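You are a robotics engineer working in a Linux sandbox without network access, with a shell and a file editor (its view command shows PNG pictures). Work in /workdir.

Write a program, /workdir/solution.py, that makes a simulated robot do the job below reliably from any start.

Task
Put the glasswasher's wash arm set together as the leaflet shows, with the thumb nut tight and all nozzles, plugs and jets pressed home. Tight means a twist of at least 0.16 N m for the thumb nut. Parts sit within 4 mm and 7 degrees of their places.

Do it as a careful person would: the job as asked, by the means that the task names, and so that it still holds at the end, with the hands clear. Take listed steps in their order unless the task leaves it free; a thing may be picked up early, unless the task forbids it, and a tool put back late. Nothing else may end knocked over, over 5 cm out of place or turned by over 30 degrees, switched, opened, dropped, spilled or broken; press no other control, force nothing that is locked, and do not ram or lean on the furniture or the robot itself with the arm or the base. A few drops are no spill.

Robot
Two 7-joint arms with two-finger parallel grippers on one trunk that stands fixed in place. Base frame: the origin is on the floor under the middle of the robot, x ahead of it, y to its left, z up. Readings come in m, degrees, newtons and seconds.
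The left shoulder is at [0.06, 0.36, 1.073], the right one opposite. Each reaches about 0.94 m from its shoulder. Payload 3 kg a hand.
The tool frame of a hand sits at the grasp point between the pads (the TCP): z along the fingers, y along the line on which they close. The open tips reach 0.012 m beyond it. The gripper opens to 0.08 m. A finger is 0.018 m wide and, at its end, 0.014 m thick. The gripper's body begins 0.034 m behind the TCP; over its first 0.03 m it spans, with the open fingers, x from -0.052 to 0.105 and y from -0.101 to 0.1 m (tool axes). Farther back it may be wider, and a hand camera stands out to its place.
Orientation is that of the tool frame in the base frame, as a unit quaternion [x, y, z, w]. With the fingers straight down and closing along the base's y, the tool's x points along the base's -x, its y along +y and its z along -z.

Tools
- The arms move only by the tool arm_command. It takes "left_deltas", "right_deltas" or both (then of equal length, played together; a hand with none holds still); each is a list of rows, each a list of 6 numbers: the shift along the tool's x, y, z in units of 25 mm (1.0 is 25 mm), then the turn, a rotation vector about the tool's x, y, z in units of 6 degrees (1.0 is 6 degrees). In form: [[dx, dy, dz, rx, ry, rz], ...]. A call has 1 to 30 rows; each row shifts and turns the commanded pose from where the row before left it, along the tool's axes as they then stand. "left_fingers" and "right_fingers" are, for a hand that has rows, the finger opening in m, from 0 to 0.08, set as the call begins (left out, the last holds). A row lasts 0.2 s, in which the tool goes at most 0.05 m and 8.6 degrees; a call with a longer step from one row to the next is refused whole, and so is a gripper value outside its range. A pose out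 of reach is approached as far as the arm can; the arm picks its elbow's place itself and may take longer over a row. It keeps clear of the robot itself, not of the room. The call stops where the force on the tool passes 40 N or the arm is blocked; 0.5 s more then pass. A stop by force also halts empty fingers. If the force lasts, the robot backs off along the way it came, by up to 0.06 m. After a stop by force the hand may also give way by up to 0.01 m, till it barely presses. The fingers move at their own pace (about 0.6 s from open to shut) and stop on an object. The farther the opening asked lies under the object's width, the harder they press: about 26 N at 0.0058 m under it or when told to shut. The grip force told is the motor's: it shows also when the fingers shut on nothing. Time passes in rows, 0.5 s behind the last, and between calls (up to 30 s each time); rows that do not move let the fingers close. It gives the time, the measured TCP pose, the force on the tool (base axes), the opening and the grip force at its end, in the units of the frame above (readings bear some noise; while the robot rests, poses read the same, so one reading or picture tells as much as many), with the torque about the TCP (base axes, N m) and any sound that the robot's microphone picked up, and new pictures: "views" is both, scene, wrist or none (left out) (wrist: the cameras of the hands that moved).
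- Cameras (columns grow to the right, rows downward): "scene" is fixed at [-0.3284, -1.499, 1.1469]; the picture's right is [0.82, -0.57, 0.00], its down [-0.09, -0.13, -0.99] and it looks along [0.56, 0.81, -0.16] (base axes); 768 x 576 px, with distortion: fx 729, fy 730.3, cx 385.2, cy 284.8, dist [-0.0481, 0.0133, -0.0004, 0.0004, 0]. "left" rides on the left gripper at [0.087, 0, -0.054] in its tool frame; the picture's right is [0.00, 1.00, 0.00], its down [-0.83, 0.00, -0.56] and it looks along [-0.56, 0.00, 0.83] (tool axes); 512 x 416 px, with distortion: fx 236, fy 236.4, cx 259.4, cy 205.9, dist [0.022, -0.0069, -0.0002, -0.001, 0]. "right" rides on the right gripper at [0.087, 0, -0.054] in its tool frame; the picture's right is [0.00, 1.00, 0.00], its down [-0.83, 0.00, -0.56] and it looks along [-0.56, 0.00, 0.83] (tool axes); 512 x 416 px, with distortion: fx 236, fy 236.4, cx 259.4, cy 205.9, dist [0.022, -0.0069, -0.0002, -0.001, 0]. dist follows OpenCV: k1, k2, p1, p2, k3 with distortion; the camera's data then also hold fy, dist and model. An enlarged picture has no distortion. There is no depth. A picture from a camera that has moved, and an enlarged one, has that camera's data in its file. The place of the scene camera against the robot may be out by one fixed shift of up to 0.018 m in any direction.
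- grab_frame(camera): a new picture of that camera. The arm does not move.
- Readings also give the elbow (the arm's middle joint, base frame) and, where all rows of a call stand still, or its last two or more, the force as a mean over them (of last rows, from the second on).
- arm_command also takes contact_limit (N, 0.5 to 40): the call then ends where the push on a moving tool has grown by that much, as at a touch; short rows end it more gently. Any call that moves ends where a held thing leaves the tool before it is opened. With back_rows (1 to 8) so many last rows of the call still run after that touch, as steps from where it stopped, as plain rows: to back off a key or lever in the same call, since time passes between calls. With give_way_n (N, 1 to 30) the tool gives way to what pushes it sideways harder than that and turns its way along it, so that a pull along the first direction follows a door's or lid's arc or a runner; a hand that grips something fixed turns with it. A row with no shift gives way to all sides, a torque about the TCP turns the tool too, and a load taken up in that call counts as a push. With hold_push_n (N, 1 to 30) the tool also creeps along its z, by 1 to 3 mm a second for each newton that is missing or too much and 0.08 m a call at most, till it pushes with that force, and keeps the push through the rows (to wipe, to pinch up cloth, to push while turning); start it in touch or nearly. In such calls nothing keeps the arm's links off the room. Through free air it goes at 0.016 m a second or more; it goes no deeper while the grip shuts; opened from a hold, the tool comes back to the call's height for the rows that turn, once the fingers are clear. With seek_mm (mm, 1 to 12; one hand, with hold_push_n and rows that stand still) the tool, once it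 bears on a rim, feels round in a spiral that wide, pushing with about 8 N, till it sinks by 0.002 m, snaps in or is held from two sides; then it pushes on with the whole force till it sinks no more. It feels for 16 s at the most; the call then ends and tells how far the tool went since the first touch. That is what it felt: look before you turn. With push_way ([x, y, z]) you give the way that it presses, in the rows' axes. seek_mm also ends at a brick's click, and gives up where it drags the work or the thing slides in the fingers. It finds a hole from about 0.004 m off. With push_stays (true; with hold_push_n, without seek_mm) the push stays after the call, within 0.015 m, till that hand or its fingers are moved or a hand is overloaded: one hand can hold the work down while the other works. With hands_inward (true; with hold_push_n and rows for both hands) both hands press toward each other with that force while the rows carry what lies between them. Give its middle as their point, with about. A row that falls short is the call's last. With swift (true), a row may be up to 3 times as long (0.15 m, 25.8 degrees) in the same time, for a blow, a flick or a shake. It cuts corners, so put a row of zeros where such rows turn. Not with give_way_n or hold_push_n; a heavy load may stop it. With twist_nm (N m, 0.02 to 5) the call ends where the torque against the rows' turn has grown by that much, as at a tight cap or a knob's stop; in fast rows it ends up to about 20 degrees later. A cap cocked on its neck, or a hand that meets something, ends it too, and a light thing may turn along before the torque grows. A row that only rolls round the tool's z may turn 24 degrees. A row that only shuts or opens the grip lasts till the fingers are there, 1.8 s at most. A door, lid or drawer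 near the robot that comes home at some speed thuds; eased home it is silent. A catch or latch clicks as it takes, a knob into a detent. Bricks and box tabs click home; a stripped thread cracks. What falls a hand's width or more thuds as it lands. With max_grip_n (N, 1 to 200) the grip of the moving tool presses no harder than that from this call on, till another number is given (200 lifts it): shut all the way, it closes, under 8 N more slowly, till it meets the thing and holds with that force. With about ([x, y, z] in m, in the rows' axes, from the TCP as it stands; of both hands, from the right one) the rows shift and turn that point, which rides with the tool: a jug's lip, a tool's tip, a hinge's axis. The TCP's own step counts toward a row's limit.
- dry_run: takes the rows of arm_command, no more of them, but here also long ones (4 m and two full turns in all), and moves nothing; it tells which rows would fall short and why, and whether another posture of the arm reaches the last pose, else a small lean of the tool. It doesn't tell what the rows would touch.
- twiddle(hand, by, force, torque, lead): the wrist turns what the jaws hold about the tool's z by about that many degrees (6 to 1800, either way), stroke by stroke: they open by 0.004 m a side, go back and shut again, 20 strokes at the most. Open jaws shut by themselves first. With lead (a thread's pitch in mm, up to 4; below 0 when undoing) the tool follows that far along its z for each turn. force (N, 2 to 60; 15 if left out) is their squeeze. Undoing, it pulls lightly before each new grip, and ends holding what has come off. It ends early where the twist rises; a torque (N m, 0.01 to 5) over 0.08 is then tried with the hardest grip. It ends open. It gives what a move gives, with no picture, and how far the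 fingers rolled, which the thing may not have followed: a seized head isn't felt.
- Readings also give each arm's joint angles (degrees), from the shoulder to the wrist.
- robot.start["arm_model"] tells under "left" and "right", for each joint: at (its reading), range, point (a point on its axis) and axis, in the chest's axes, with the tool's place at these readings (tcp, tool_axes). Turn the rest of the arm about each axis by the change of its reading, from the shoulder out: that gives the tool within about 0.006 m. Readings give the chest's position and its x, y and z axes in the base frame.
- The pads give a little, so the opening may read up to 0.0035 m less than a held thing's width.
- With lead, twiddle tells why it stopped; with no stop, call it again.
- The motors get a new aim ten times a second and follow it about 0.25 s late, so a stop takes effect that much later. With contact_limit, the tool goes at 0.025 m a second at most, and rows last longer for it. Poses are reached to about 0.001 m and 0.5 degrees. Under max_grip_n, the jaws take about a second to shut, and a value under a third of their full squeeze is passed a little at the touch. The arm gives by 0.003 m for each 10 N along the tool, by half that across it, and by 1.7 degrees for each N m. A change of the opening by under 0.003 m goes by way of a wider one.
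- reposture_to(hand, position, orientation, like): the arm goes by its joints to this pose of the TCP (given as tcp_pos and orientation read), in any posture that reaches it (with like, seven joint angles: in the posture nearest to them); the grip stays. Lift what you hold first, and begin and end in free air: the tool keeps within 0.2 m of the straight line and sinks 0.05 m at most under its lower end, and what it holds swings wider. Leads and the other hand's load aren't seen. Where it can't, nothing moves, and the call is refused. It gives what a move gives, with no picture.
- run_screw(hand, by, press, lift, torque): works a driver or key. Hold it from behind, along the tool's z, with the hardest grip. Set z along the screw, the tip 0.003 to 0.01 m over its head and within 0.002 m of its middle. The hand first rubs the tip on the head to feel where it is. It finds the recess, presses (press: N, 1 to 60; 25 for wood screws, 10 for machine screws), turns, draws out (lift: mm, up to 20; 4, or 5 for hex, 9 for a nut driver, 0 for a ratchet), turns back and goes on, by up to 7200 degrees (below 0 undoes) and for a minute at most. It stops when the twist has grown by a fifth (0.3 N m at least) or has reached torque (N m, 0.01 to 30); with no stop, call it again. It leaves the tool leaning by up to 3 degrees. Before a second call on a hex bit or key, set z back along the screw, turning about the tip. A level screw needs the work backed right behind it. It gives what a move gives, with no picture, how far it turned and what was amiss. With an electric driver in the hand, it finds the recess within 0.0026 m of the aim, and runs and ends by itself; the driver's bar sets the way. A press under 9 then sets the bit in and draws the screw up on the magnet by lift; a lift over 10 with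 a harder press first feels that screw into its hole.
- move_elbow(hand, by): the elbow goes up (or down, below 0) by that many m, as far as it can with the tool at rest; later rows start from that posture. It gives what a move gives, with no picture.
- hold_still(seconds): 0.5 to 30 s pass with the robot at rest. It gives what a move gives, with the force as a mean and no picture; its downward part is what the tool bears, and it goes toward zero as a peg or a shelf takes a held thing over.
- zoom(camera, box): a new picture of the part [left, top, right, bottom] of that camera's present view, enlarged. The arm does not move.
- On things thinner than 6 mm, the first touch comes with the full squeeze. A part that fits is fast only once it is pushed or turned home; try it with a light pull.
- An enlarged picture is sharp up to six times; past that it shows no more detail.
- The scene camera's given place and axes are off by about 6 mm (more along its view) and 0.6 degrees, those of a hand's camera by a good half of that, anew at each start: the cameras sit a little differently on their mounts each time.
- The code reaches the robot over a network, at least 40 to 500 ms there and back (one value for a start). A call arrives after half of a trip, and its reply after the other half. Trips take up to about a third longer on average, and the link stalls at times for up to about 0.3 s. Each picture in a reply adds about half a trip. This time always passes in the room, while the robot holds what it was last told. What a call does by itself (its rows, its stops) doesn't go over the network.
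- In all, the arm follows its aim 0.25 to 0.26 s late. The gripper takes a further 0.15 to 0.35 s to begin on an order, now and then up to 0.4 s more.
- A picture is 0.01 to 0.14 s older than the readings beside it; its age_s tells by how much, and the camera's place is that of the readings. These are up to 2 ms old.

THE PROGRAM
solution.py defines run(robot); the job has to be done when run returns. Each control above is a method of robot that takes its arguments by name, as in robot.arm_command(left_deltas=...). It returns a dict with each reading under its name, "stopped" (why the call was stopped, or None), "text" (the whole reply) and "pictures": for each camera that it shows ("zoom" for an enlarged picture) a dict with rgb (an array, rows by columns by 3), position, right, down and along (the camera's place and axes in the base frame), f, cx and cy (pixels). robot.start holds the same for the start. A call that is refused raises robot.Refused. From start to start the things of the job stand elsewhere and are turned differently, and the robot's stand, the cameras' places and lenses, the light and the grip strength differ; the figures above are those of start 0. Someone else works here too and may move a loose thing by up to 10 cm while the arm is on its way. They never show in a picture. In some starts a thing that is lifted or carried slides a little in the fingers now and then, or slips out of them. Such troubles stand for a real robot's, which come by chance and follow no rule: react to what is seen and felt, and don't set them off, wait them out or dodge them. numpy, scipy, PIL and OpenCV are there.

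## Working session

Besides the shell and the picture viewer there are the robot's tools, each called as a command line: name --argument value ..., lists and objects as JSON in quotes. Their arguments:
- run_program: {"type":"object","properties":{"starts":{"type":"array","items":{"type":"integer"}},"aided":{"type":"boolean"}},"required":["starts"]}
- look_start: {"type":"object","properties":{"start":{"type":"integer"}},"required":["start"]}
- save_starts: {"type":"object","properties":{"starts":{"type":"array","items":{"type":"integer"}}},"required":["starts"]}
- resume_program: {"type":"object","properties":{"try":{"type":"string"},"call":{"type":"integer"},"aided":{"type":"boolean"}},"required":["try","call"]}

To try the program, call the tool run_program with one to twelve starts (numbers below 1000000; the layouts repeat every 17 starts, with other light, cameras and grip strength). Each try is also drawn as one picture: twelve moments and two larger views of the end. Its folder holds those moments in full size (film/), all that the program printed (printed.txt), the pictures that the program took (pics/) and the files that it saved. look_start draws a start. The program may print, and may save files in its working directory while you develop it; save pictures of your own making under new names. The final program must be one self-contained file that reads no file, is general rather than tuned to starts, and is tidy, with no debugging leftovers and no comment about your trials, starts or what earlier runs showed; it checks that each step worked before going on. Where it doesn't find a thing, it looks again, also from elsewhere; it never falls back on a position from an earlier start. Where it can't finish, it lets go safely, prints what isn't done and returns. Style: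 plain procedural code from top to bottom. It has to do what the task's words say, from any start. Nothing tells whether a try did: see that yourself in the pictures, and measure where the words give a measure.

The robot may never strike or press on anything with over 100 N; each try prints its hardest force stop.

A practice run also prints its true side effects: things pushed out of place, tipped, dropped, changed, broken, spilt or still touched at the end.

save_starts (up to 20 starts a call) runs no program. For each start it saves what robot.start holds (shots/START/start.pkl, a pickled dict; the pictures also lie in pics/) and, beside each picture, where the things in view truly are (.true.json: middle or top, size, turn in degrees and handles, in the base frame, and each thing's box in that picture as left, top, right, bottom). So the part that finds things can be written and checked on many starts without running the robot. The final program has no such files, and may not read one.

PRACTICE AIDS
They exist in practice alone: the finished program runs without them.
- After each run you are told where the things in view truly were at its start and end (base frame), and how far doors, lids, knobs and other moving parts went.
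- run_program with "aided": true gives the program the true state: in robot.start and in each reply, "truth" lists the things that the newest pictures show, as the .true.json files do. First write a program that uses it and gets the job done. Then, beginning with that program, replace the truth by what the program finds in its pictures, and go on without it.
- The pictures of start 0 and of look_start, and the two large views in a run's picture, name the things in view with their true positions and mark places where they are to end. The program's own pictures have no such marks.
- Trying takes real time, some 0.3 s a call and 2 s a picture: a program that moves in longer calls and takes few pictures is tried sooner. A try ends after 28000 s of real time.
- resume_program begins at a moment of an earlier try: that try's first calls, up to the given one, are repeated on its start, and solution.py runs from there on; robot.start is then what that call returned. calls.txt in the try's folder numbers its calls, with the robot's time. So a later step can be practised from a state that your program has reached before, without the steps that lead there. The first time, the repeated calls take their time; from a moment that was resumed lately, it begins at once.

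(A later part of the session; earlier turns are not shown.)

View /workdir/pics/s.png

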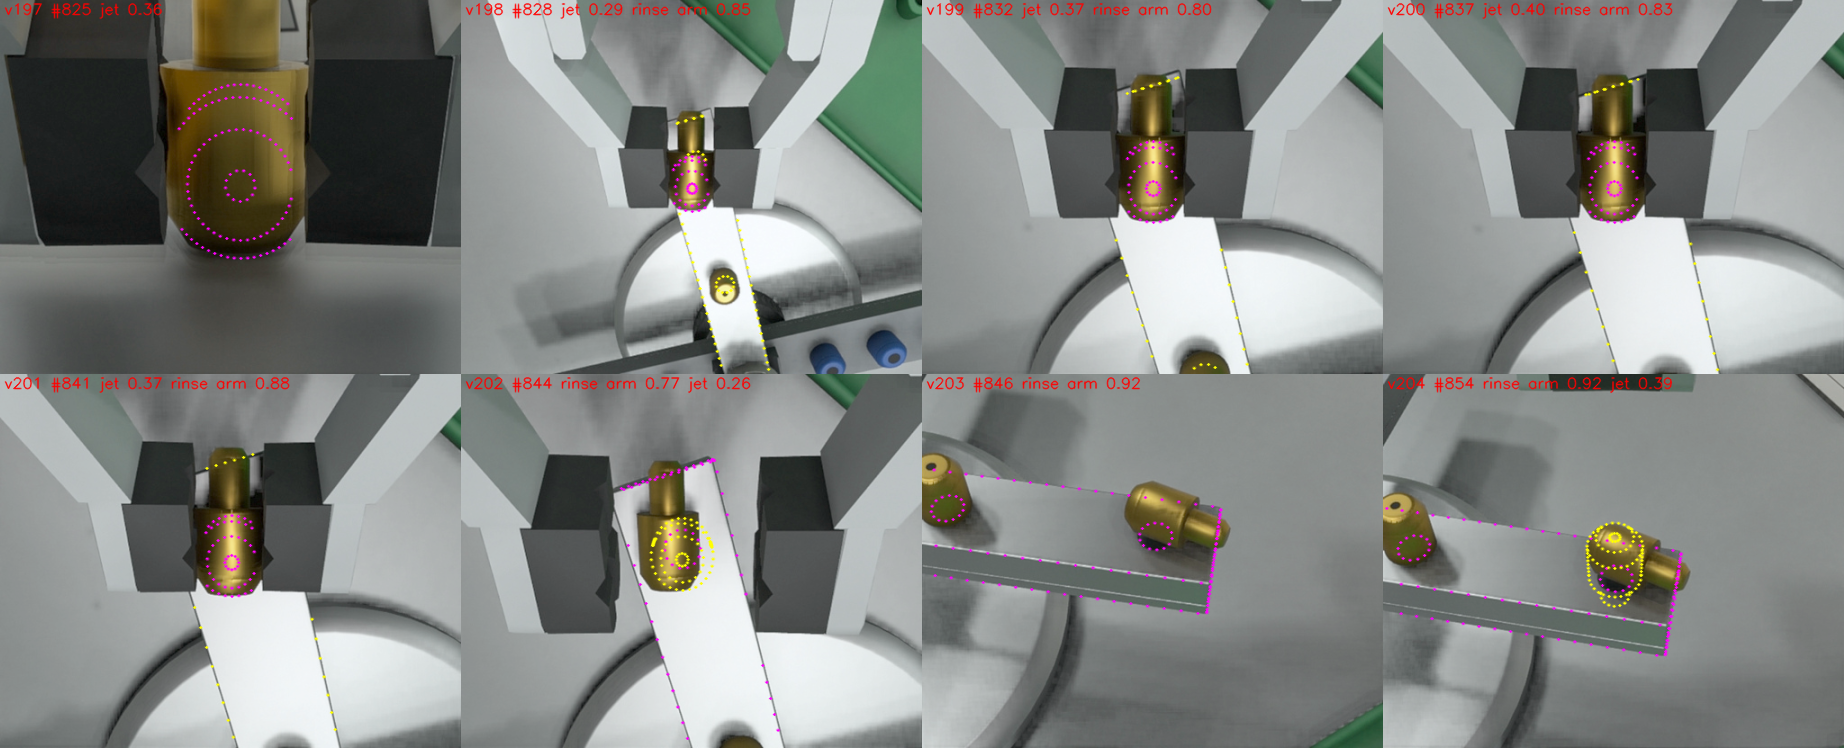

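```bash
cd /workdir && ls && wc -l src/*
```

```text
__pycache__
dev
mosaic.py
pics
runs
shots
solution.py
src
start0
   104 src/10_base.py
   130 src/20_motion.py
   103 src/30_camera.py
    84 src/35_shapes.py
   187 src/40_fit.py
   309 src/50_room.py
   225 src/60_find.py
   209 src/65_survey.py
   292 src/70_plan.py
   264 src/80_handle.py
   409 src/85_mount.py
  2316 total
```

```bash
cd /workdir && cat src/85_mount.py
```

```text
# ---------------------------------------------------------------- putting parts on the spindle

def tool_for(thing, place, lift=0.0):
    """The tool pose that holds the load this far above a place."""
    return shifted(place, lift * UP) @ inverse(thing["in hand"])


def sees_hub(hand):
    """Whether the hand's camera plainly shows the hub where it should be."""
    hub = things_of("hub")[0]
    view = look(hand, apply(hub["place"], circle(0.075, 0.012)), 6 * MM)
    return fit(SHAPES["hub"], hub["place"], [view], (3, 3, 0), 0, blockers=others_near(hub))[1] > 0.47


def sight_spindle(hand, base, seat):
    """Looks at the hand's load and the spindle together. Returns the load's seat as that picture has it."""
    hub = things_of("hub")[0]
    in_saddle = base["kind"] == "wash arm"
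    spindle = apply(hub["place"], [0.06 * UP, SPINDLE_TOP * UP])
    view = look_with_load(hand, spindle, 0.03 if in_saddle else 8 * MM)
    start = pose([*seat[:2, 3], hub["place"][2, 3]])
    place, support = fit(SHAPES["spindle"], start, [view], (5, 5, 0), 0, blockers=others_near(hub))
    if support < 0.4 or distance(place, hub["place"]) > 5 * MM:
        raise Trouble("the hub is not where it was")
    yaw = bearing(base["place"][:3, 0])
    spun = bearing(follow_arm(base, view)[:3, 0]) - yaw if in_saddle else 0
    return pose([*place[:2, 3], seat[2, 3]], turn(UP, spun) @ seat[:3, :3])


def over_spindle(hand, base, seat):
    """Brings the hand's load just above the spindle's tip. Returns its seat as the camera has it."""
    thing = load_of(hand)
    clear = bench["table"] + SPINDLE_TOP - seat[2, 3]
    hover = tool_for(thing, seat, clear + 0.022)
    hides_spindle = thing["kind"] in ARMS or (thing["kind"] == "strainer" and angle_between(hover[:3, 2], -UP) < 20)
    aside = 0.045 * hides_spindle * hover[:3, 1] * np.sign((shoulder(hand) - hover[:3, 3]) @ hover[:3, 1])
    travel(hand, shifted(hover, aside))
    if not sees_hub(hand):
        measure_hub()
        travel(hand, shifted(hover, aside))
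    seat = sight_spindle(hand, base, seat)
    ease_down(hand, tool_for(thing, seat, clear), (18, 13, 8))
    if hides_spindle:
        look_with_load(hand, [seat[:3, 3] + clear * UP])
    else:
        seat = sight_spindle(hand, base, seat)
    ease_down(hand, tool_for(thing, seat, clear), (3,))
    return seat


def work_past(hand, seat, shoulder_height):
    """Eases the load down past a shoulder of the spindle, twisting it if need be. Returns its seat as that was felt."""
    thing = load_of(hand)
    for offset in (0 * UP, *(1.5 * MM * level(yaw) for yaw in (0, 120, 240))):
        felt, height = shifted(seat, offset), shoulder_height + 6 * MM
        for twist_by in (0, 0, 7):
            heights = np.arange(height, shoulder_height - 4 * MM, -0.6 * MM) - seat[2, 3]
            twists = twist_by * np.sin(np.linspace(0, np.pi * (len(heights) // 4), len(heights)))
            tools = [tool_for(thing, felt @ pose(rotation=turn(UP, a)), z) for z, a in zip(heights, twists)]
            if move(hand, *tools, pace=4 * MM, contact_limit=4):
                felt = pose([*(held_place(hand)[:2, 3] + force(hand)[:2] * 0.12 * MM), seat[2, 3]], seat[:3, :3])
            check_hold(hand)
            height = held_place(hand)[2, 3]
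            if height < shoulder_height - 0.8 * MM:
                return felt
    raise Trouble(f"the {thing['kind']} caught on the spindle")


def slide_down(hand, seat):
    """Lowers the load along the spindle, as far as the hand can go with it."""
    thing = load_of(hand)
    lift = release_lift(thing, seat)
    shoulder_height = bench["table"] + (BOSS_SHOULDER if thing["kind"] == "strainer" else SPINDLE_SHOULDER)
    if seat[2, 3] + lift < shoulder_height - 4 * MM:
        seat = work_past(hand, seat, shoulder_height)
    for _ in range(4):
        goal = tool_for(thing, seat, lift or -0.5 * MM)
        move(hand, goal, pace=3 * MM, rest=1, contact_limit=9)
        check_hold(hand)
        if tcp(hand)[2, 3] < goal[2, 3] + 3 * MM:
            return
        seat = pose([*held_place(hand)[:2, 3], seat[2, 3]], seat[:3, :3])


def height_over_seat(hand, kind, seat):
    """How far above its seat a part sits on the spindle, or None if it is not to be seen there."""
    rises = np.arange(0, bench["table"] + SPINDLE_TOP - seat[2, 3], 6 * MM)
    view = look(hand, [outline_points(kind, shifted(seat, rise * UP)) for rise in rises], 0.012)
    blockers, tilt = others_near({"place": seat}), (2, 2, 8 * (kind in ARMS))
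    fits = []
    for rise in rises:
        fits.append(fit(SHAPES[kind], shifted(seat, rise * UP), [view], (1.5, 1.5, 3), tilt, seat[:3, :3], blockers))
        if fits[0][1] > 0.7:
            break
    place, support = max(fits, key=second)
    return (place - seat)[2, 3] if support > 0.5 else None


def slide_on(hand, base, seat):
    """Puts the strainer, a ring or an arm on the spindle. One that slips on the way may have landed there, too."""
    thing = load_of(hand)
    kind = thing["kind"]
    try:
        aim = over_spindle(hand, base, seat)
        seat = pose(seat[:3, 3], aim[:3, :3])
        slide_down(hand, aim)
    except Trouble:
        if load_of(hand):
            raise
    let_go(hand, 0.07)
    forget(thing)
    rise = height_over_seat(hand, kind, seat)
    if rise is None or rise > 3.5 * MM:
        yaw = bearing(seat[:3, 3] - shoulder(hand)) - 45 * SIDE[hand]
        travel(hand, pose(things_of("hub")[0]["place"][:3, 3] + 0.15 * UP, hand_rotation(yaw)), 0.08)
        rise = height_over_seat(hand, kind, seat)
    if rise is None:
        raise Trouble(f"the {kind} is not on the spindle")
    if rise < 3.5 * MM:
        bench["things"].append({"kind": kind, "place": seat, "on": base, "home": True})
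    else:
        bench["things"].append({"kind": kind, "place": shifted(seat, rise * UP), "askew": True})


def start_nut(hand, base, seat):
    """Sets the thumb nut on the spindle and turns it until its thread has caught."""
    nut = load_of(hand)
    aim = over_spindle(hand, base, seat)
    if not fit_to_mount(nut):
        raise Trouble("the thumb nut has turned in the fingers")
    axis = [float(v) for v in nut["in hand"][:3, 3]]
    move(hand, tool_for(nut, aim, 4 * MM), pace=1.5 * MM, rest=1, contact_limit=3)
    call("arm_command", **{hand + "_deltas": [[0, 0, 0, 0, 0, NUT_START_TURN / 90]] * 15}, hold_push_n=4, about=axis)
    rig["aim"][hand] = tcp(hand)
    height = held_place(hand)[2, 3]
    if height > bench["table"] + SPINDLE_TOP - 3 * MM:
        raise Trouble("the thumb nut did not find the spindle")
    nut.update(on=base, place=pose([*seat[:2, 3], max(height, seat[2, 3])]))
    let_go(hand, 0.03)


def tighten_nut():
    """Runs the thumb nut down until it is tight, and feels whether its top is then as low as it should be."""
    nut, hub = mounted("nut")[0], things_of("hub")[0]
    axis = hub["place"][:3, 3]
    hand = min(HANDS, key=lambda hand: np.linalg.norm(shoulder(hand) - axis))
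    rotation = hand_rotation(bearing(axis - shoulder(hand)) - 45 * SIDE[hand])
    tool = pinch(axis, rotation, nut["place"][2, 3] + 7 * MM)
    travel(hand, shifted(tool, 0.04 * UP), 0.048)
    ease_down(hand, tool, (24, 12, 0))
    if set_fingers(hand, width_of("nut") - 6 * MM) < width_of("nut") - 4 * MM:
        let_go(hand)
        lose(nut, hand)
    for _ in range(6):
        stopped = call("twiddle", hand=hand, by=1500, force=20, torque=0.25, lead=1.25)["stopped"]
        if stopped:
            break
    rig["aim"][hand] = tcp(hand)
    hub["measured"] = False
    lift_hand(hand, 0.04)
    seat = shifted(hub["place"], STACK[-1][1] * MM * UP)
    top = pinch(axis, rotation, seat[2, 3] + bounds("nut")[1, 2])
    move(hand, shifted(top, 0.016 * UP), rest=3, fingers=0)
    rise = feel_height(hand, top, 6 * MM)
    nut["place"] = shifted(seat, rise * UP)
    if "twist" not in str(stopped) or rise > 2.5 * MM:
        raise Trouble("the thumb nut is not tight")
    nut["home"] = True


# ---------------------------------------------------------------- putting pegs into their holes

def peg_over_hole(hand, arm, expected, hole):
    """Looks at the held peg and the hole. Returns the arm's pose, and where the peg's foot is from the hole."""
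    view = look_with_load(hand, [apply(expected, hole)], 0.025)
    place, support = fit(SHAPES[arm["kind"]], expected, [view], (1.5, 1, 0.7), (1, 1.5, 4), expected[:3, :3],
                         others_near(arm))
    if support > 0.42:
        note_spin(arm, place)
    foot = (view["tool"] @ load_of(hand)["in hand"])[:3, 3]
    return place, apply(inverse(place), foot) - hole


def press_in(hand):
    """Pushes down, harder if need be, until a peg snaps in, and then eases off. Tells whether it did snap."""
    snaps = rig["snaps"]
    for newtons in (12, 17):
        if rig["snaps"] == snaps:
            push_down(hand, newtons)
    push_down(hand, 2)
    return rig["snaps"] > snaps


def peg_height(hand, peg):
    """How far a peg in its hole stands proud of its seat. One that is not in its hole is given up."""
    kind, arm = peg["kind"], peg["on"]
    view = look(hand, outline_points(kind, peg["place"]), 0.03)
    seat = follow_arm(arm, view, 8) @ inverse(arm["place"]) @ peg["place"]
    place, _ = fit(SHAPES[kind], shifted(seat, 2 * MM * UP), [view], (0.5, 0.5, 5), 0, blockers=others_near(peg))
    if colour_match(kind, place, view) < 1:
        lose(peg, hand)
    return (place - seat)[2, 3]


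def dip_in(hand, seat, outward, side):
    """Lowers a peg leaning, so that the edge of its foot finds the hole, and rights it on the way down.

    The arm tilts a little under it. The peg leans to the given side, outward or inward, if the hand has room for that.
    """
    peg, points = load_of(hand), obstacles()
    stem = stem_of(peg["kind"])

    def tool_at(depth, aside, lean):
        rotation = turn(np.cross(UP, outward), lean) @ seat[:3, :3]
        return tool_for(peg, pose(seat[:3, 3] + aside * MM * outward, rotation), stem - depth * MM)

    for side in (side, -side, 0):
        lowest = tool_at(4, 0, 9 * side)
        if clearances(lowest, peg["grip"], points)[0] > 3 * MM and spare_reach(hand, lowest) > 0:
            break
    move(hand, tool_at(-3, -2 * side, 9 * side), swing=3, rest=1)
    steps = tool_at(3, -2 * side, 9 * side), tool_at(4, 0.5 * side, 9 * side), tool_at(6, 0.4, 2)
    if not move(hand, *steps, pace=0.6 * MM, swing=1.5, contact_limit=3):
        move(hand, tool_at(stem / MM + 8, 0.6, 3), pace=1.5 * MM, contact_limit=3)
    push_down(hand, 4)


def went_in(hand, arm, sunk, hole):
    """Presses on a peg that stands in or squarely on its hole. Tells whether it is then deep enough to be let go."""
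    snaps, deepest = rig["snaps"], -stem_of(load_of(hand)["kind"]) - 4 * MM
    sunk, foot = peg_over_hole(hand, arm, sunk, hole)
    if foot[2] < deepest or np.linalg.norm(foot[:2]) > (3 if foot[2] < -1.5 * MM else 2) * MM:
        return False
    press_in(hand)
    if rig["snaps"] == snaps:
        foot = peg_over_hole(hand, arm, sunk, hole)[1]
    return rig["snaps"] > snaps or (deepest < foot[2] < -4.5 * MM and np.linalg.norm(foot[:2]) < 3 * MM)


def insert(hand, arm, seat):
    """Sets a peg into its hole and presses it home. After a miss it leans the other way and aims a little aside."""
    peg = load_of(hand)
    kind, stem, snaps = peg["kind"], stem_of(peg["kind"]), rig["snaps"]
    on_arm = inverse(arm["place"]) @ seat
    hole = on_arm[:3, 3] + stem * UP
    travel(hand, tool_for(peg, seat, stem + 0.035))
    for side, depth in ((1, 0), (-1, 0), (1, 1.3), (-1, -1.3), (-1, 2.4), (1, -2.4)):
        place = track_arm(hand, arm, apply(arm["place"], hole))
        offset = depth * MM * level(bearing(tcp(hand)[:3, 1]) - 90)
        ease_down(hand, shifted(tool_for(peg, place @ on_arm, stem), offset), (16, 8, 4))
        place = peg_over_hole(hand, arm, place, hole)[0]
        aim = pose(apply(place, hole) - stem * UP + offset, (arm["place"] @ on_arm)[:3, :3])
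        outward = unit((aim - place)[:3, 3] * [1, 1, 0])
        dip_in(hand, aim, outward, side)
        sunk = pose(place[:3, 3], turn(np.cross(UP, outward), 3) @ arm["place"][:3, :3])
        if rig["snaps"] > snaps or went_in(hand, arm, sunk, hole):
            break
        if lift_hand(hand, 0.012, contact_limit=8) and force(hand)[2] < -4:
            break
        move(hand, tool_for(peg, aim, stem + 0.02), pace=5 * MM, rest=1)
    else:
        fail_at(hand, tool_for(peg, seat), f"the {kind} did not go into its hole")
    let_go(hand, 0.05)
    peg.update(on=arm, place=arm["place"] @ on_arm)
    peg["home"] = peg_height(hand, peg) < 2 * MM and rig["snaps"] > snaps


def press_home(peg):
    """Presses a peg that stands in its hole home with the tips of the shut fingers."""
    def planner():
        crown, points = apply(peg["place"], bounds(peg["kind"])[1, 2] * UP), obstacles(but=peg)
        tools = [pinch(crown, hand_rotation(yaw), crown[2] + 3.5 * MM) for yaw in YAWS]
        return min(((*easiest(hand, tools, 0.0, points), hand) for hand in HANDS), key=first)

    (cost, tool, hand), spin = best_spin(planner)
    if spin:
        spin_arms(spin)
        cost, tool, hand = planner()
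    if not np.isfinite(cost):
        raise Trouble(f"a {peg['kind']} is out of reach")
    travel(hand, shifted(tool, 0.045 * UP), 0.0)
    was = peg["place"]
    track_arm(hand, peg["on"], was[:3, 3])
    tool = peg["place"] @ inverse(was) @ tool
    ease_down(hand, tool, (14, 8))
    move(hand, shifted(tool, -0.014 * UP), pace=2 * MM, contact_limit=3)
    snapped = press_in(hand)
    move(hand, shifted(tool, 0.04 * UP), pace=0.012, rest=1)
    if peg_height(hand, peg) > (3 if snapped else 2) * MM:
        raise Trouble(f"a {peg['kind']} is not pressed home")
    peg["home"] = True


# ---------------------------------------------------------------- the job

def next_part(kind):
    """The loose part to take next: those that stand upright and near the hub come first."""
    if not loose(kind):
        if mounted("wash arm"):
            spin_arms(35)
        raise Trouble(f"no loose {kind} is to be seen")
    hub = things_of("hub")[0]["place"]
    return min(loose(kind), key=lambda thing: distance(thing["place"], hub) + (attitude(thing["place"]) != "upright"))


def fetch(thing):
    """One move toward having a thing in hand: a closer look, turning the arms away, taking it up or drawing it out."""
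    if thing["kind"] in ARMS and not thing.get("inspected") and (on_its_side(thing) or thing.get("doubtful")):
        return inspect_side(thing)
    for direct in (True, False):
        (cost, hand, tool), spin = best_spin(lambda: best_grasp(thing, direct))
        if cost < (12 + 6 * thing.get("moves", 0) if direct else np.inf):
            return spin_arms(spin) if spin else take(hand, thing, tool)
    drag(thing)


def bring(hand):
    """One move toward fitting the hand's load. A part that cannot be fitted as it is held is laid down afresh."""
    thing = load_of(hand)
    (cost, base, seat), spin = best_spin(lambda: best_seat(hand, thing, obstacles()))
    if not np.isfinite(cost):
        put_down(hand)
    elif spin:
        spin_arms(spin)
    elif thing["kind"] in PEGS:
        insert(hand, base, seat)
    elif thing["kind"] == "nut":
        start_nut(hand, base, seat)
    else:
        slide_on(hand, base, seat)


def finished(kind):
    return [thing for thing in mounted(kind) if thing.get("home")]


def add_part(kind, count):
    """Works on until this many parts of a kind are fitted."""
    for _ in range(16):
        holding = [hand for hand in HANDS if load_of(hand)]
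        unfinished = [thing for thing in mounted(kind) if not thing.get("home")]
        if len(finished(kind)) >= count:
            return
        if not any(hub.get("measured") for hub in things_of("hub")):
            measure_hub()
        elif holding:
            bring(holding[0])
        elif not unfinished:
            fetch(next_part(kind))
        elif kind == "nut":
            tighten_nut()
        else:
            press_home(unfinished[0])
    raise Trouble(f"the {kind} could not be brought to its place")


def persist(step, *arguments):
    """Does a step. After a trouble it empties the hands, looks the bench over and has another go."""
    for attempt in range(7):
        try:
            if attempt:
                withdraw()
                survey()
            return step(*arguments)
        except (Trouble, rig["robot"].Refused) as trouble:
            print(f"Trouble: {trouble}.")
    raise Trouble("too many attempts have failed")


def assemble():
    """Follows the leaflet: the stack on the spindle from the bottom up, then nozzles, plugs and jets."""
    get_ready()
    persist(survey)
    persist(feel_table)
    order = [kind for kind, _ in STACK] + [kind for kind in PEGS for _ in range(COUNTS[kind])]
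    for index, kind in enumerate(order):
        persist(add_part, kind, order[:index + 1].count(kind))


def stand_clear():
    """Leaves both hands empty and away from the work. Where no free spot is found, a load is set straight down."""
    try:
        withdraw()
    except (Trouble, rig["robot"].Refused):
        for hand in filter(load_of, HANDS):
            move(hand, shifted(tcp(hand), (bench["table"] - tcp(hand)[2, 3]) * UP), pace=5 * MM, contact_limit=3)
            let_go(hand)
    for hand in HANDS:
        try:
            park(hand)
        except (Trouble, rig["robot"].Refused) as trouble:
            print(f"Trouble: {trouble}.")


def run(robot):
    rig.update(robot=robot, reading=robot.start, correction={}, lens={}, mount={}, white={}, snaps=0,
               failed={hand: [] for hand in HANDS})
    bench.update(things=[], surveys=0)
    call("hold_still", seconds=0.5)
    rig["aim"] = {hand: tcp(hand) for hand in HANDS}
    try:
        assemble()
        print("The wash arm set is together.")
    except (Trouble, robot.Refused) as trouble:
        left = [f"{count - len(finished(kind))} x {kind}" for kind, count in COUNTS.items()
                if kind != "hub" and len(finished(kind)) < count]
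        print(f"Stopped: {trouble}. Not fitted: {', '.join(left)}.")
    if "table" in bench:
        stand_clear()
```

```bash
cd /workdir && cat src/80_handle.py
```

```text
# ---------------------------------------------------------------- taking parts up and putting them down

def outline_points(kind, place):
    """The points of a part that a picture of it should take in. Of an arm, that is its middle."""
    return apply(place, corners_of(np.clip(bounds(kind), -0.065, 0.065)[None]))


def held_place(hand):
    return tcp(hand) @ load_of(hand)["in hand"]


def hole_support(kind, place, views):
    return edge_support(dict(SHAPES[kind], lines=[]), place, views)


def examine_turned(thing, view):
    """The pose of a loose part other than an arm, and the support for it."""
    kind, expected, middle = thing["kind"], thing["place"], middle_of(thing)
    starts, spread, blockers = [(0.0, expected)], (6, 6, 0), others_near(thing)
    if kind in PEGS or attitude(expected) != "upright":
        seen = patches(view, kind, [other for other in standing() if other.get("on")])
        patch = min(seen, key=lambda patch: np.linalg.norm(patch["point"] - middle), default=None)
        if patch is None or np.linalg.norm(patch["point"] - middle) > 0.03:
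            lose(thing, view["hand"])
        poses, spread = resting_poses(kind, [patch]), (2, 2, 0)
        starts = [entry for entry in poses if attitude(entry[1]) != "lying"]
        starts += [entry for entry in poses if attitude(entry[1]) == "lying"][:3]
    fits = []
    for agreement, start in starts:
        swivel = 8 * (attitude(start) == "lying")
        place, support = fit(SHAPES[kind], start, [view], spread, (0, 0, swivel), blockers=blockers)
        fits.append((support + agreement + 0.08 * (start[:3, 2] @ expected[:3, 2]), place, support))
    _, place, support = max(fits, key=first)
    leaning, better = fit(SHAPES[kind], place, [view], (2, 2, 3), (11, 11, 0), blockers=blockers)
    return (leaning, better) if better > support + 0.12 else (place, support)


def examine_arm(arm, views):
    """The pose of a loose arm and the support for it, which is nil if its holes are not where they then should be."""
    kind, expected, blockers = arm["kind"], arm["place"], others_near(arm)
    spreads = ((2, 1.5, 1), 1.5) if arm.get("inspected") else (6, (8, 2.5, 2.5))
    axes = turn(UP, bearing(expected[:3, 0]))
    place, support = fit(SHAPES[kind], expected, views, *spreads, axes, blockers)
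    for roll in (-28, 28) if support < 0.85 and len(views) == 1 and not arm.get("inspected") else ():
        start = rested(kind, middle_of(arm), rolled(kind, expected, roll)[:3, :3])
        leaning, better = fit(SHAPES[kind], start, views, 6, (12, 2.5, 2.5), axes, blockers)
        if better > support + 0.08:
            place, support = leaning, better
    return place, support * (abs(roll_of(place)) > 55 or hole_support(kind, place, views) > 0.3)


def examine(thing, views):
    """Finds how a loose thing really rests, from close views. Tells whether that is much as expected."""
    kind, expected = thing["kind"], thing["place"]
    place, support = examine_arm(thing, views) if kind in ARMS else examine_turned(thing, views[0])
    if support < (0.55 if kind in ARMS else 0.4) or (support < 0.7 and colour_match(kind, place, views[0]) < 0.8):
        if kind not in ARMS or thing.get("inspected"):
            lose(thing, views[0]["hand"])
        thing["doubtful"] = True
        return False
    thing["place"] = place
    return distance(place, expected) < 8 * MM and angle_between(place[:3, 2], expected[:3, 2]) < 15


def fit_side(arm, views):
    """How sure it is that views from the side show a rolled arm, and its pose. Only its upper face has blind holes."""
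    kind, middle = arm["kind"], middle_of(arm)
    bar, holes = dict(SHAPES[kind], rims=[]), dict(SHAPES[kind], lines=[], rims=SHAPES[kind]["rims"][1:])
    flat = rolled(kind, arm["place"], -roll_of(arm["place"]))
    fits = []
    for roll, aside in itertools.product((90, 35, 0, -35), (0, -0.013, 0.013)):
        start = rested(kind, middle + aside * flat[:3, 1], rolled(kind, flat, roll)[:3, :3])
        place, support = fit(bar, start, views, (7, 7, 3), (8, 2, 2), flat[:3, :3])
        for flip in (0, 180) if roll == 90 else (0,):
            placed, seen = fit(holes, rolled(kind, place, flip), views, (16, 0.7, 0.7), 0, flat[:3, :3])
            fits.append((support + (seen - 0.45) * (seen > 0), placed))
    return max(fits, key=first)


def inspect_side(arm):
    """Looks across an arm that may lie on its side, to see which way its holes face."""
    kind, middle, points = arm["kind"], middle_of(arm), obstacles()
    views = []
    for side in (-90, 90):
        tools = [pose(middle + 0.09 * UP, hand_rotation(bearing(arm["place"][:3, 0]) + side + skew, pitch))
                 for pitch in (0, 15, -15) for skew in (0, -20, 20)]
        cost, tool, hand = min(((*easiest(hand, tools, 0.08, points), hand) for hand in HANDS), key=first)
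        if np.isfinite(cost):
            travel(hand, tool, 0.08)
            views.append(look(hand, apply(arm["place"], [[-0.11, 0, 0], [0.11, 0, 0]])))
    if not views:
        raise Trouble(f"the {kind} is out of reach")
    sure, arm["place"] = fit_side(arm, views)
    arm["inspected"] = True
    if sure < 0.8:
        lose(arm, views[0]["hand"])


def descend(hand, tool):
    """Lowers the open fingers round a thing."""
    ease_down(hand, tool, (30, 24))
    for pace, limit in ((6, 5), (2, 4)):
        move(hand, tool, pace=pace * MM, rest=1, contact_limit=limit)
        if tcp(hand)[2, 3] < tool[2, 3] + 3.5 * MM:
            return
    fail_at(hand, tool, "the fingers met something on their way down")


def clamped(thing, tool):
    """Where the flat pads bring a thing as they shut: midway between them, with its axis along them."""
    across, middle = tool[:3, 1], middle_of(thing)
    axis = thing["place"][:3, 0 if thing["kind"] in ARMS else 2]
    squared = turn_between(axis, axis - across * (axis @ across) * (abs(axis @ across) < 0.6))
    return pose(middle + across * ((tool[:3, 3] - middle) @ across), squared) @ shifted(thing["place"], -middle)


def take(hand, thing, tool):
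    """Looks at a thing from above the planned grip, and takes it up if it rests as expected."""
    kind, was = thing["kind"], thing["place"]
    travel(hand, shifted(tool, HOVER * UP), span(thing, tool) + SPARE_OPENING)
    views = [look(hand, outline_points(kind, was), 0.018)]
    if not examine(thing, views):
        return
    planned = shifted(tool, (thing["place"] - was)[:3, 3])
    options = [option for _, tools in grasps(thing, False) for option in tools]
    tool = min(options, key=lambda option: np.linalg.norm((option - planned)[:3] * [1, 1, 1, 20]))
    if np.isinf(grip_effort(hand, tool, thing, obstacles(but=thing))) and thing.get("looks", 0) < 3:
        thing["looks"] = thing.get("looks", 0) + 1
        return
    descend(hand, tool)
    if kind in ARMS:
        examine(thing, views + [look(hand, outline_points(kind, thing["place"]))])
    grip = set_fingers(hand, 0)
    view = look(hand, outline_points(kind, thing["place"]), 6 * MM)
    spreads = ((0.7, 1, 0.7), (10, 0.7, 1.5)) if kind in ARMS else ((1.5, 0.8, 0.4), 2)
    axes = turn(UP, bearing(view["tool"][:3, 1]) - 90)
    place, support = fit(SHAPES[kind], clamped(thing, view["tool"]), [view], *spreads, axes)
    widest = span(thing, tool) + (5 if kind in ARMS else 1.5) * MM
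    if not 0.7 * min(span(thing, tool), width_of(kind)) < grip < widest:
        let_go(hand)
        thing.update(doubtful=True, inspected=False)
        fail_at(hand, tool, f"the fingers did not get hold of the {kind}")
    thing.update({"held": hand, "grip": grip, "in hand": inverse(view["tool"]) @ place, "support": support})
    thing["askew"] = thing.get("askew") or (kind in ARMS and abs(grip - width_of(kind)) > 1.8 * MM)
    lift_hand(hand, 0.035 if place[2, 3] < bench["table"] + 0.03 else 0.07)
    check_hold(hand)


def drag(thing):
    """Draws a part out of a spot that is too tight for a grip, with the shut fingertips resting on it."""
    kind, points, top = thing["kind"], obstacles(but=thing), top_of(thing)
    ways = [0.025 * level(yaw) for yaw in YAWS]
    way = max(ways, key=lambda way: sum(gap(bounds(kind)[None], shifted(thing["place"], share * way), points)
                                        for share in (0.25, 0.5, 1)))
    tools = [pinch(top - 0.2 * way, hand_rotation(yaw), top[2]) for yaw in YAWS]
    cost, tool, hand = min(((*easiest(hand, tools, 0.0, points), hand) for hand in HANDS), key=first)
    if not np.isfinite(cost):
        raise Trouble(f"the {kind} cannot be gripped where it is")
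    travel(hand, shifted(tool, HOVER * UP), 0.0)
    if examine(thing, [look(hand, outline_points(kind, thing["place"]), 0.018)]):
        tool = shifted(tool, top_of(thing) - top)
        ease_down(hand, tool, (14, 6))
        move(hand, shifted(tool, -3 * MM * UP), pace=1 * MM, contact_limit=2.5)
        pressed = shifted(rig["aim"][hand], -0.8 * MM * UP)
        move(hand, pressed, shifted(pressed, way), pace=2.5 * MM, rest=1)
        lift_hand(hand, HOVER)
        thing["place"] = shifted(thing["place"], 0.7 * way)


def look_with_load(hand, points, margin=8 * MM):
    """A view of the hand's load and these points. Notes it if the load has slid in the fingers."""
    check_hold(hand)
    thing = load_of(hand)
    view = look(hand, np.vstack([outline_points(thing["kind"], held_place(hand)), points]), margin)
    shape, start = view["in front"].pop()
    place, support = fit(shape, start, [view], 0.4, (0.3, 0.7, 0.3), view["tool"][:3, :3])
    if support < thing["support"] - 0.1:
        slid, better = fit(shape, start, [view], (6, 0.5, 8), (3, 20, 1), view["tool"][:3, :3])
        if better > support + 0.1:
            place, thing["support"] = slid, better
    thing["in hand"] = inverse(view["tool"]) @ place
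    view["in front"].append((shape, place))
    return view


def let_go(hand, lift=0.06):
    """Opens the fingers a little and lifts the hand."""
    move(hand, rig["aim"][hand], rest=1, fingers=opening(hand) + SPARE_OPENING)
    if load_of(hand):
        load_of(hand)["held"] = None
    lift_hand(hand, lift)


def ease_over(hand):
    """Lets an arm that stands tilted on its edge sink onto its back between the loosened fingers."""
    away = -unit(held_place(hand)[:3, 2] * [1, 1, 0])
    set_fingers(hand, opening(hand) + 6 * MM)
    move(hand, shifted(rig["aim"][hand], 8 * MM * away + 1 * MM * UP), pace=1 * MM, rest=1, contact_limit=6)
    move(hand, shifted(rig["aim"][hand], 10 * MM * away + 8 * MM * UP), pace=2 * MM, fingers=0.03, contact_limit=6)


def put_down(hand):
    """Puts the hand's load on a free spot, turned as near as may be to the way it is wanted."""
    check_hold(hand)
    thing = load_of(hand)
    tool, place = best_resting_place(hand, thing)
    travel(hand, shifted(tool, 0.04 * UP))
    move(hand, shifted(tool, 8 * MM * UP), pace=8 * MM, contact_limit=6)
    move(hand, shifted(tool, -2 * MM * UP), pace=1 * MM, rest=1, contact_limit=2.5)
    if laying_lean(thing)[1]:
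        ease_over(hand)
    thing.update(place=place, moves=thing.get("moves", 0) + 1, looks=0, askew=False, doubtful=False, inspected=False)
    let_go(hand)


def withdraw():
    """Lifts the hands clear and puts down what they hold. A load that is held fast is left where it is."""
    for hand in HANDS:
        thing = load_of(hand)
        low = tcp(hand)[2, 3] < bench["table"] + 0.15
        if low and "force" in str(lift_hand(hand, 0.05, contact_limit=12)) and thing:
            let_go(hand)
            forget(thing)
    for hand in filter(load_of, HANDS):
        put_down(hand)


def track_arm(hand, arm, point):
    """Looks at a mounted arm round this point, notes how far it has turned and returns its pose."""
    view = look_with_load(hand, [point], 0.04) if load_of(hand) else look(hand, [point], 0.045)
    return follow_arm(arm, view)


def spin_arms(degrees):
    """Turns the mounted arms on the spindle, with one of them loose between the open fingers."""
    wash, points = mounted("wash arm")[0], obstacles()
    home = wash["place"]
    shares = np.linspace(0, 1, int(abs(degrees) / 5) + 2)
    spins = [home @ pose(rotation=turn(UP, share * degrees)) @ inverse(home) for share in shares]
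    best = (np.inf, None, None, None)
    free_hands = [hand for hand in HANDS if not load_of(hand)]
    for arm, hand in itertools.product([wash, *mounted("rinse arm")], free_hands):
        radius, tips = (0.113, 0.005) if arm is wash else (0.083, 0.004)
        for end, facing, pitch in itertools.product((0, 180), (0, 180), (0, 15, -15)):
            tools = [spin @ arm["place"] @ pinch(radius * level(end), hand_rotation(facing, pitch), tips) for spin in spins]
            cost = abs(pitch) / 15 + max(strain(hand, tool) for tool in tools)
            cost += effort(hand, tools[0], width_of(arm["kind"]) + SPARE_OPENING, points, best[0] - cost)
            best = min(best, (cost, hand, arm, tools), key=first)
    cost, hand, arm, tools = best
    if not np.isfinite(cost):
        raise Trouble("the arms cannot be turned")
    travel(hand, shifted(tools[0], 0.05 * UP), width_of(arm["kind"]) + SPARE_OPENING)
    track_arm(hand, arm, tools[0][:3, 3])
    tools = [wash["place"] @ inverse(home) @ tool for tool in tools]
    descend(hand, tools[0])
    set_fingers(hand, width_of(arm["kind"]) + 3 * MM)
    stopped = move(hand, *tools[1:], rest=3)
    let_go(hand)
    if stopped:
        fail_at(hand, tools[0], "the hand was stopped while turning the arms")
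    put_at(wash, wash["place"] @ pose(rotation=turn(UP, degrees)))
    track_arm(hand, arm, tools[-1][:3, 3])
```

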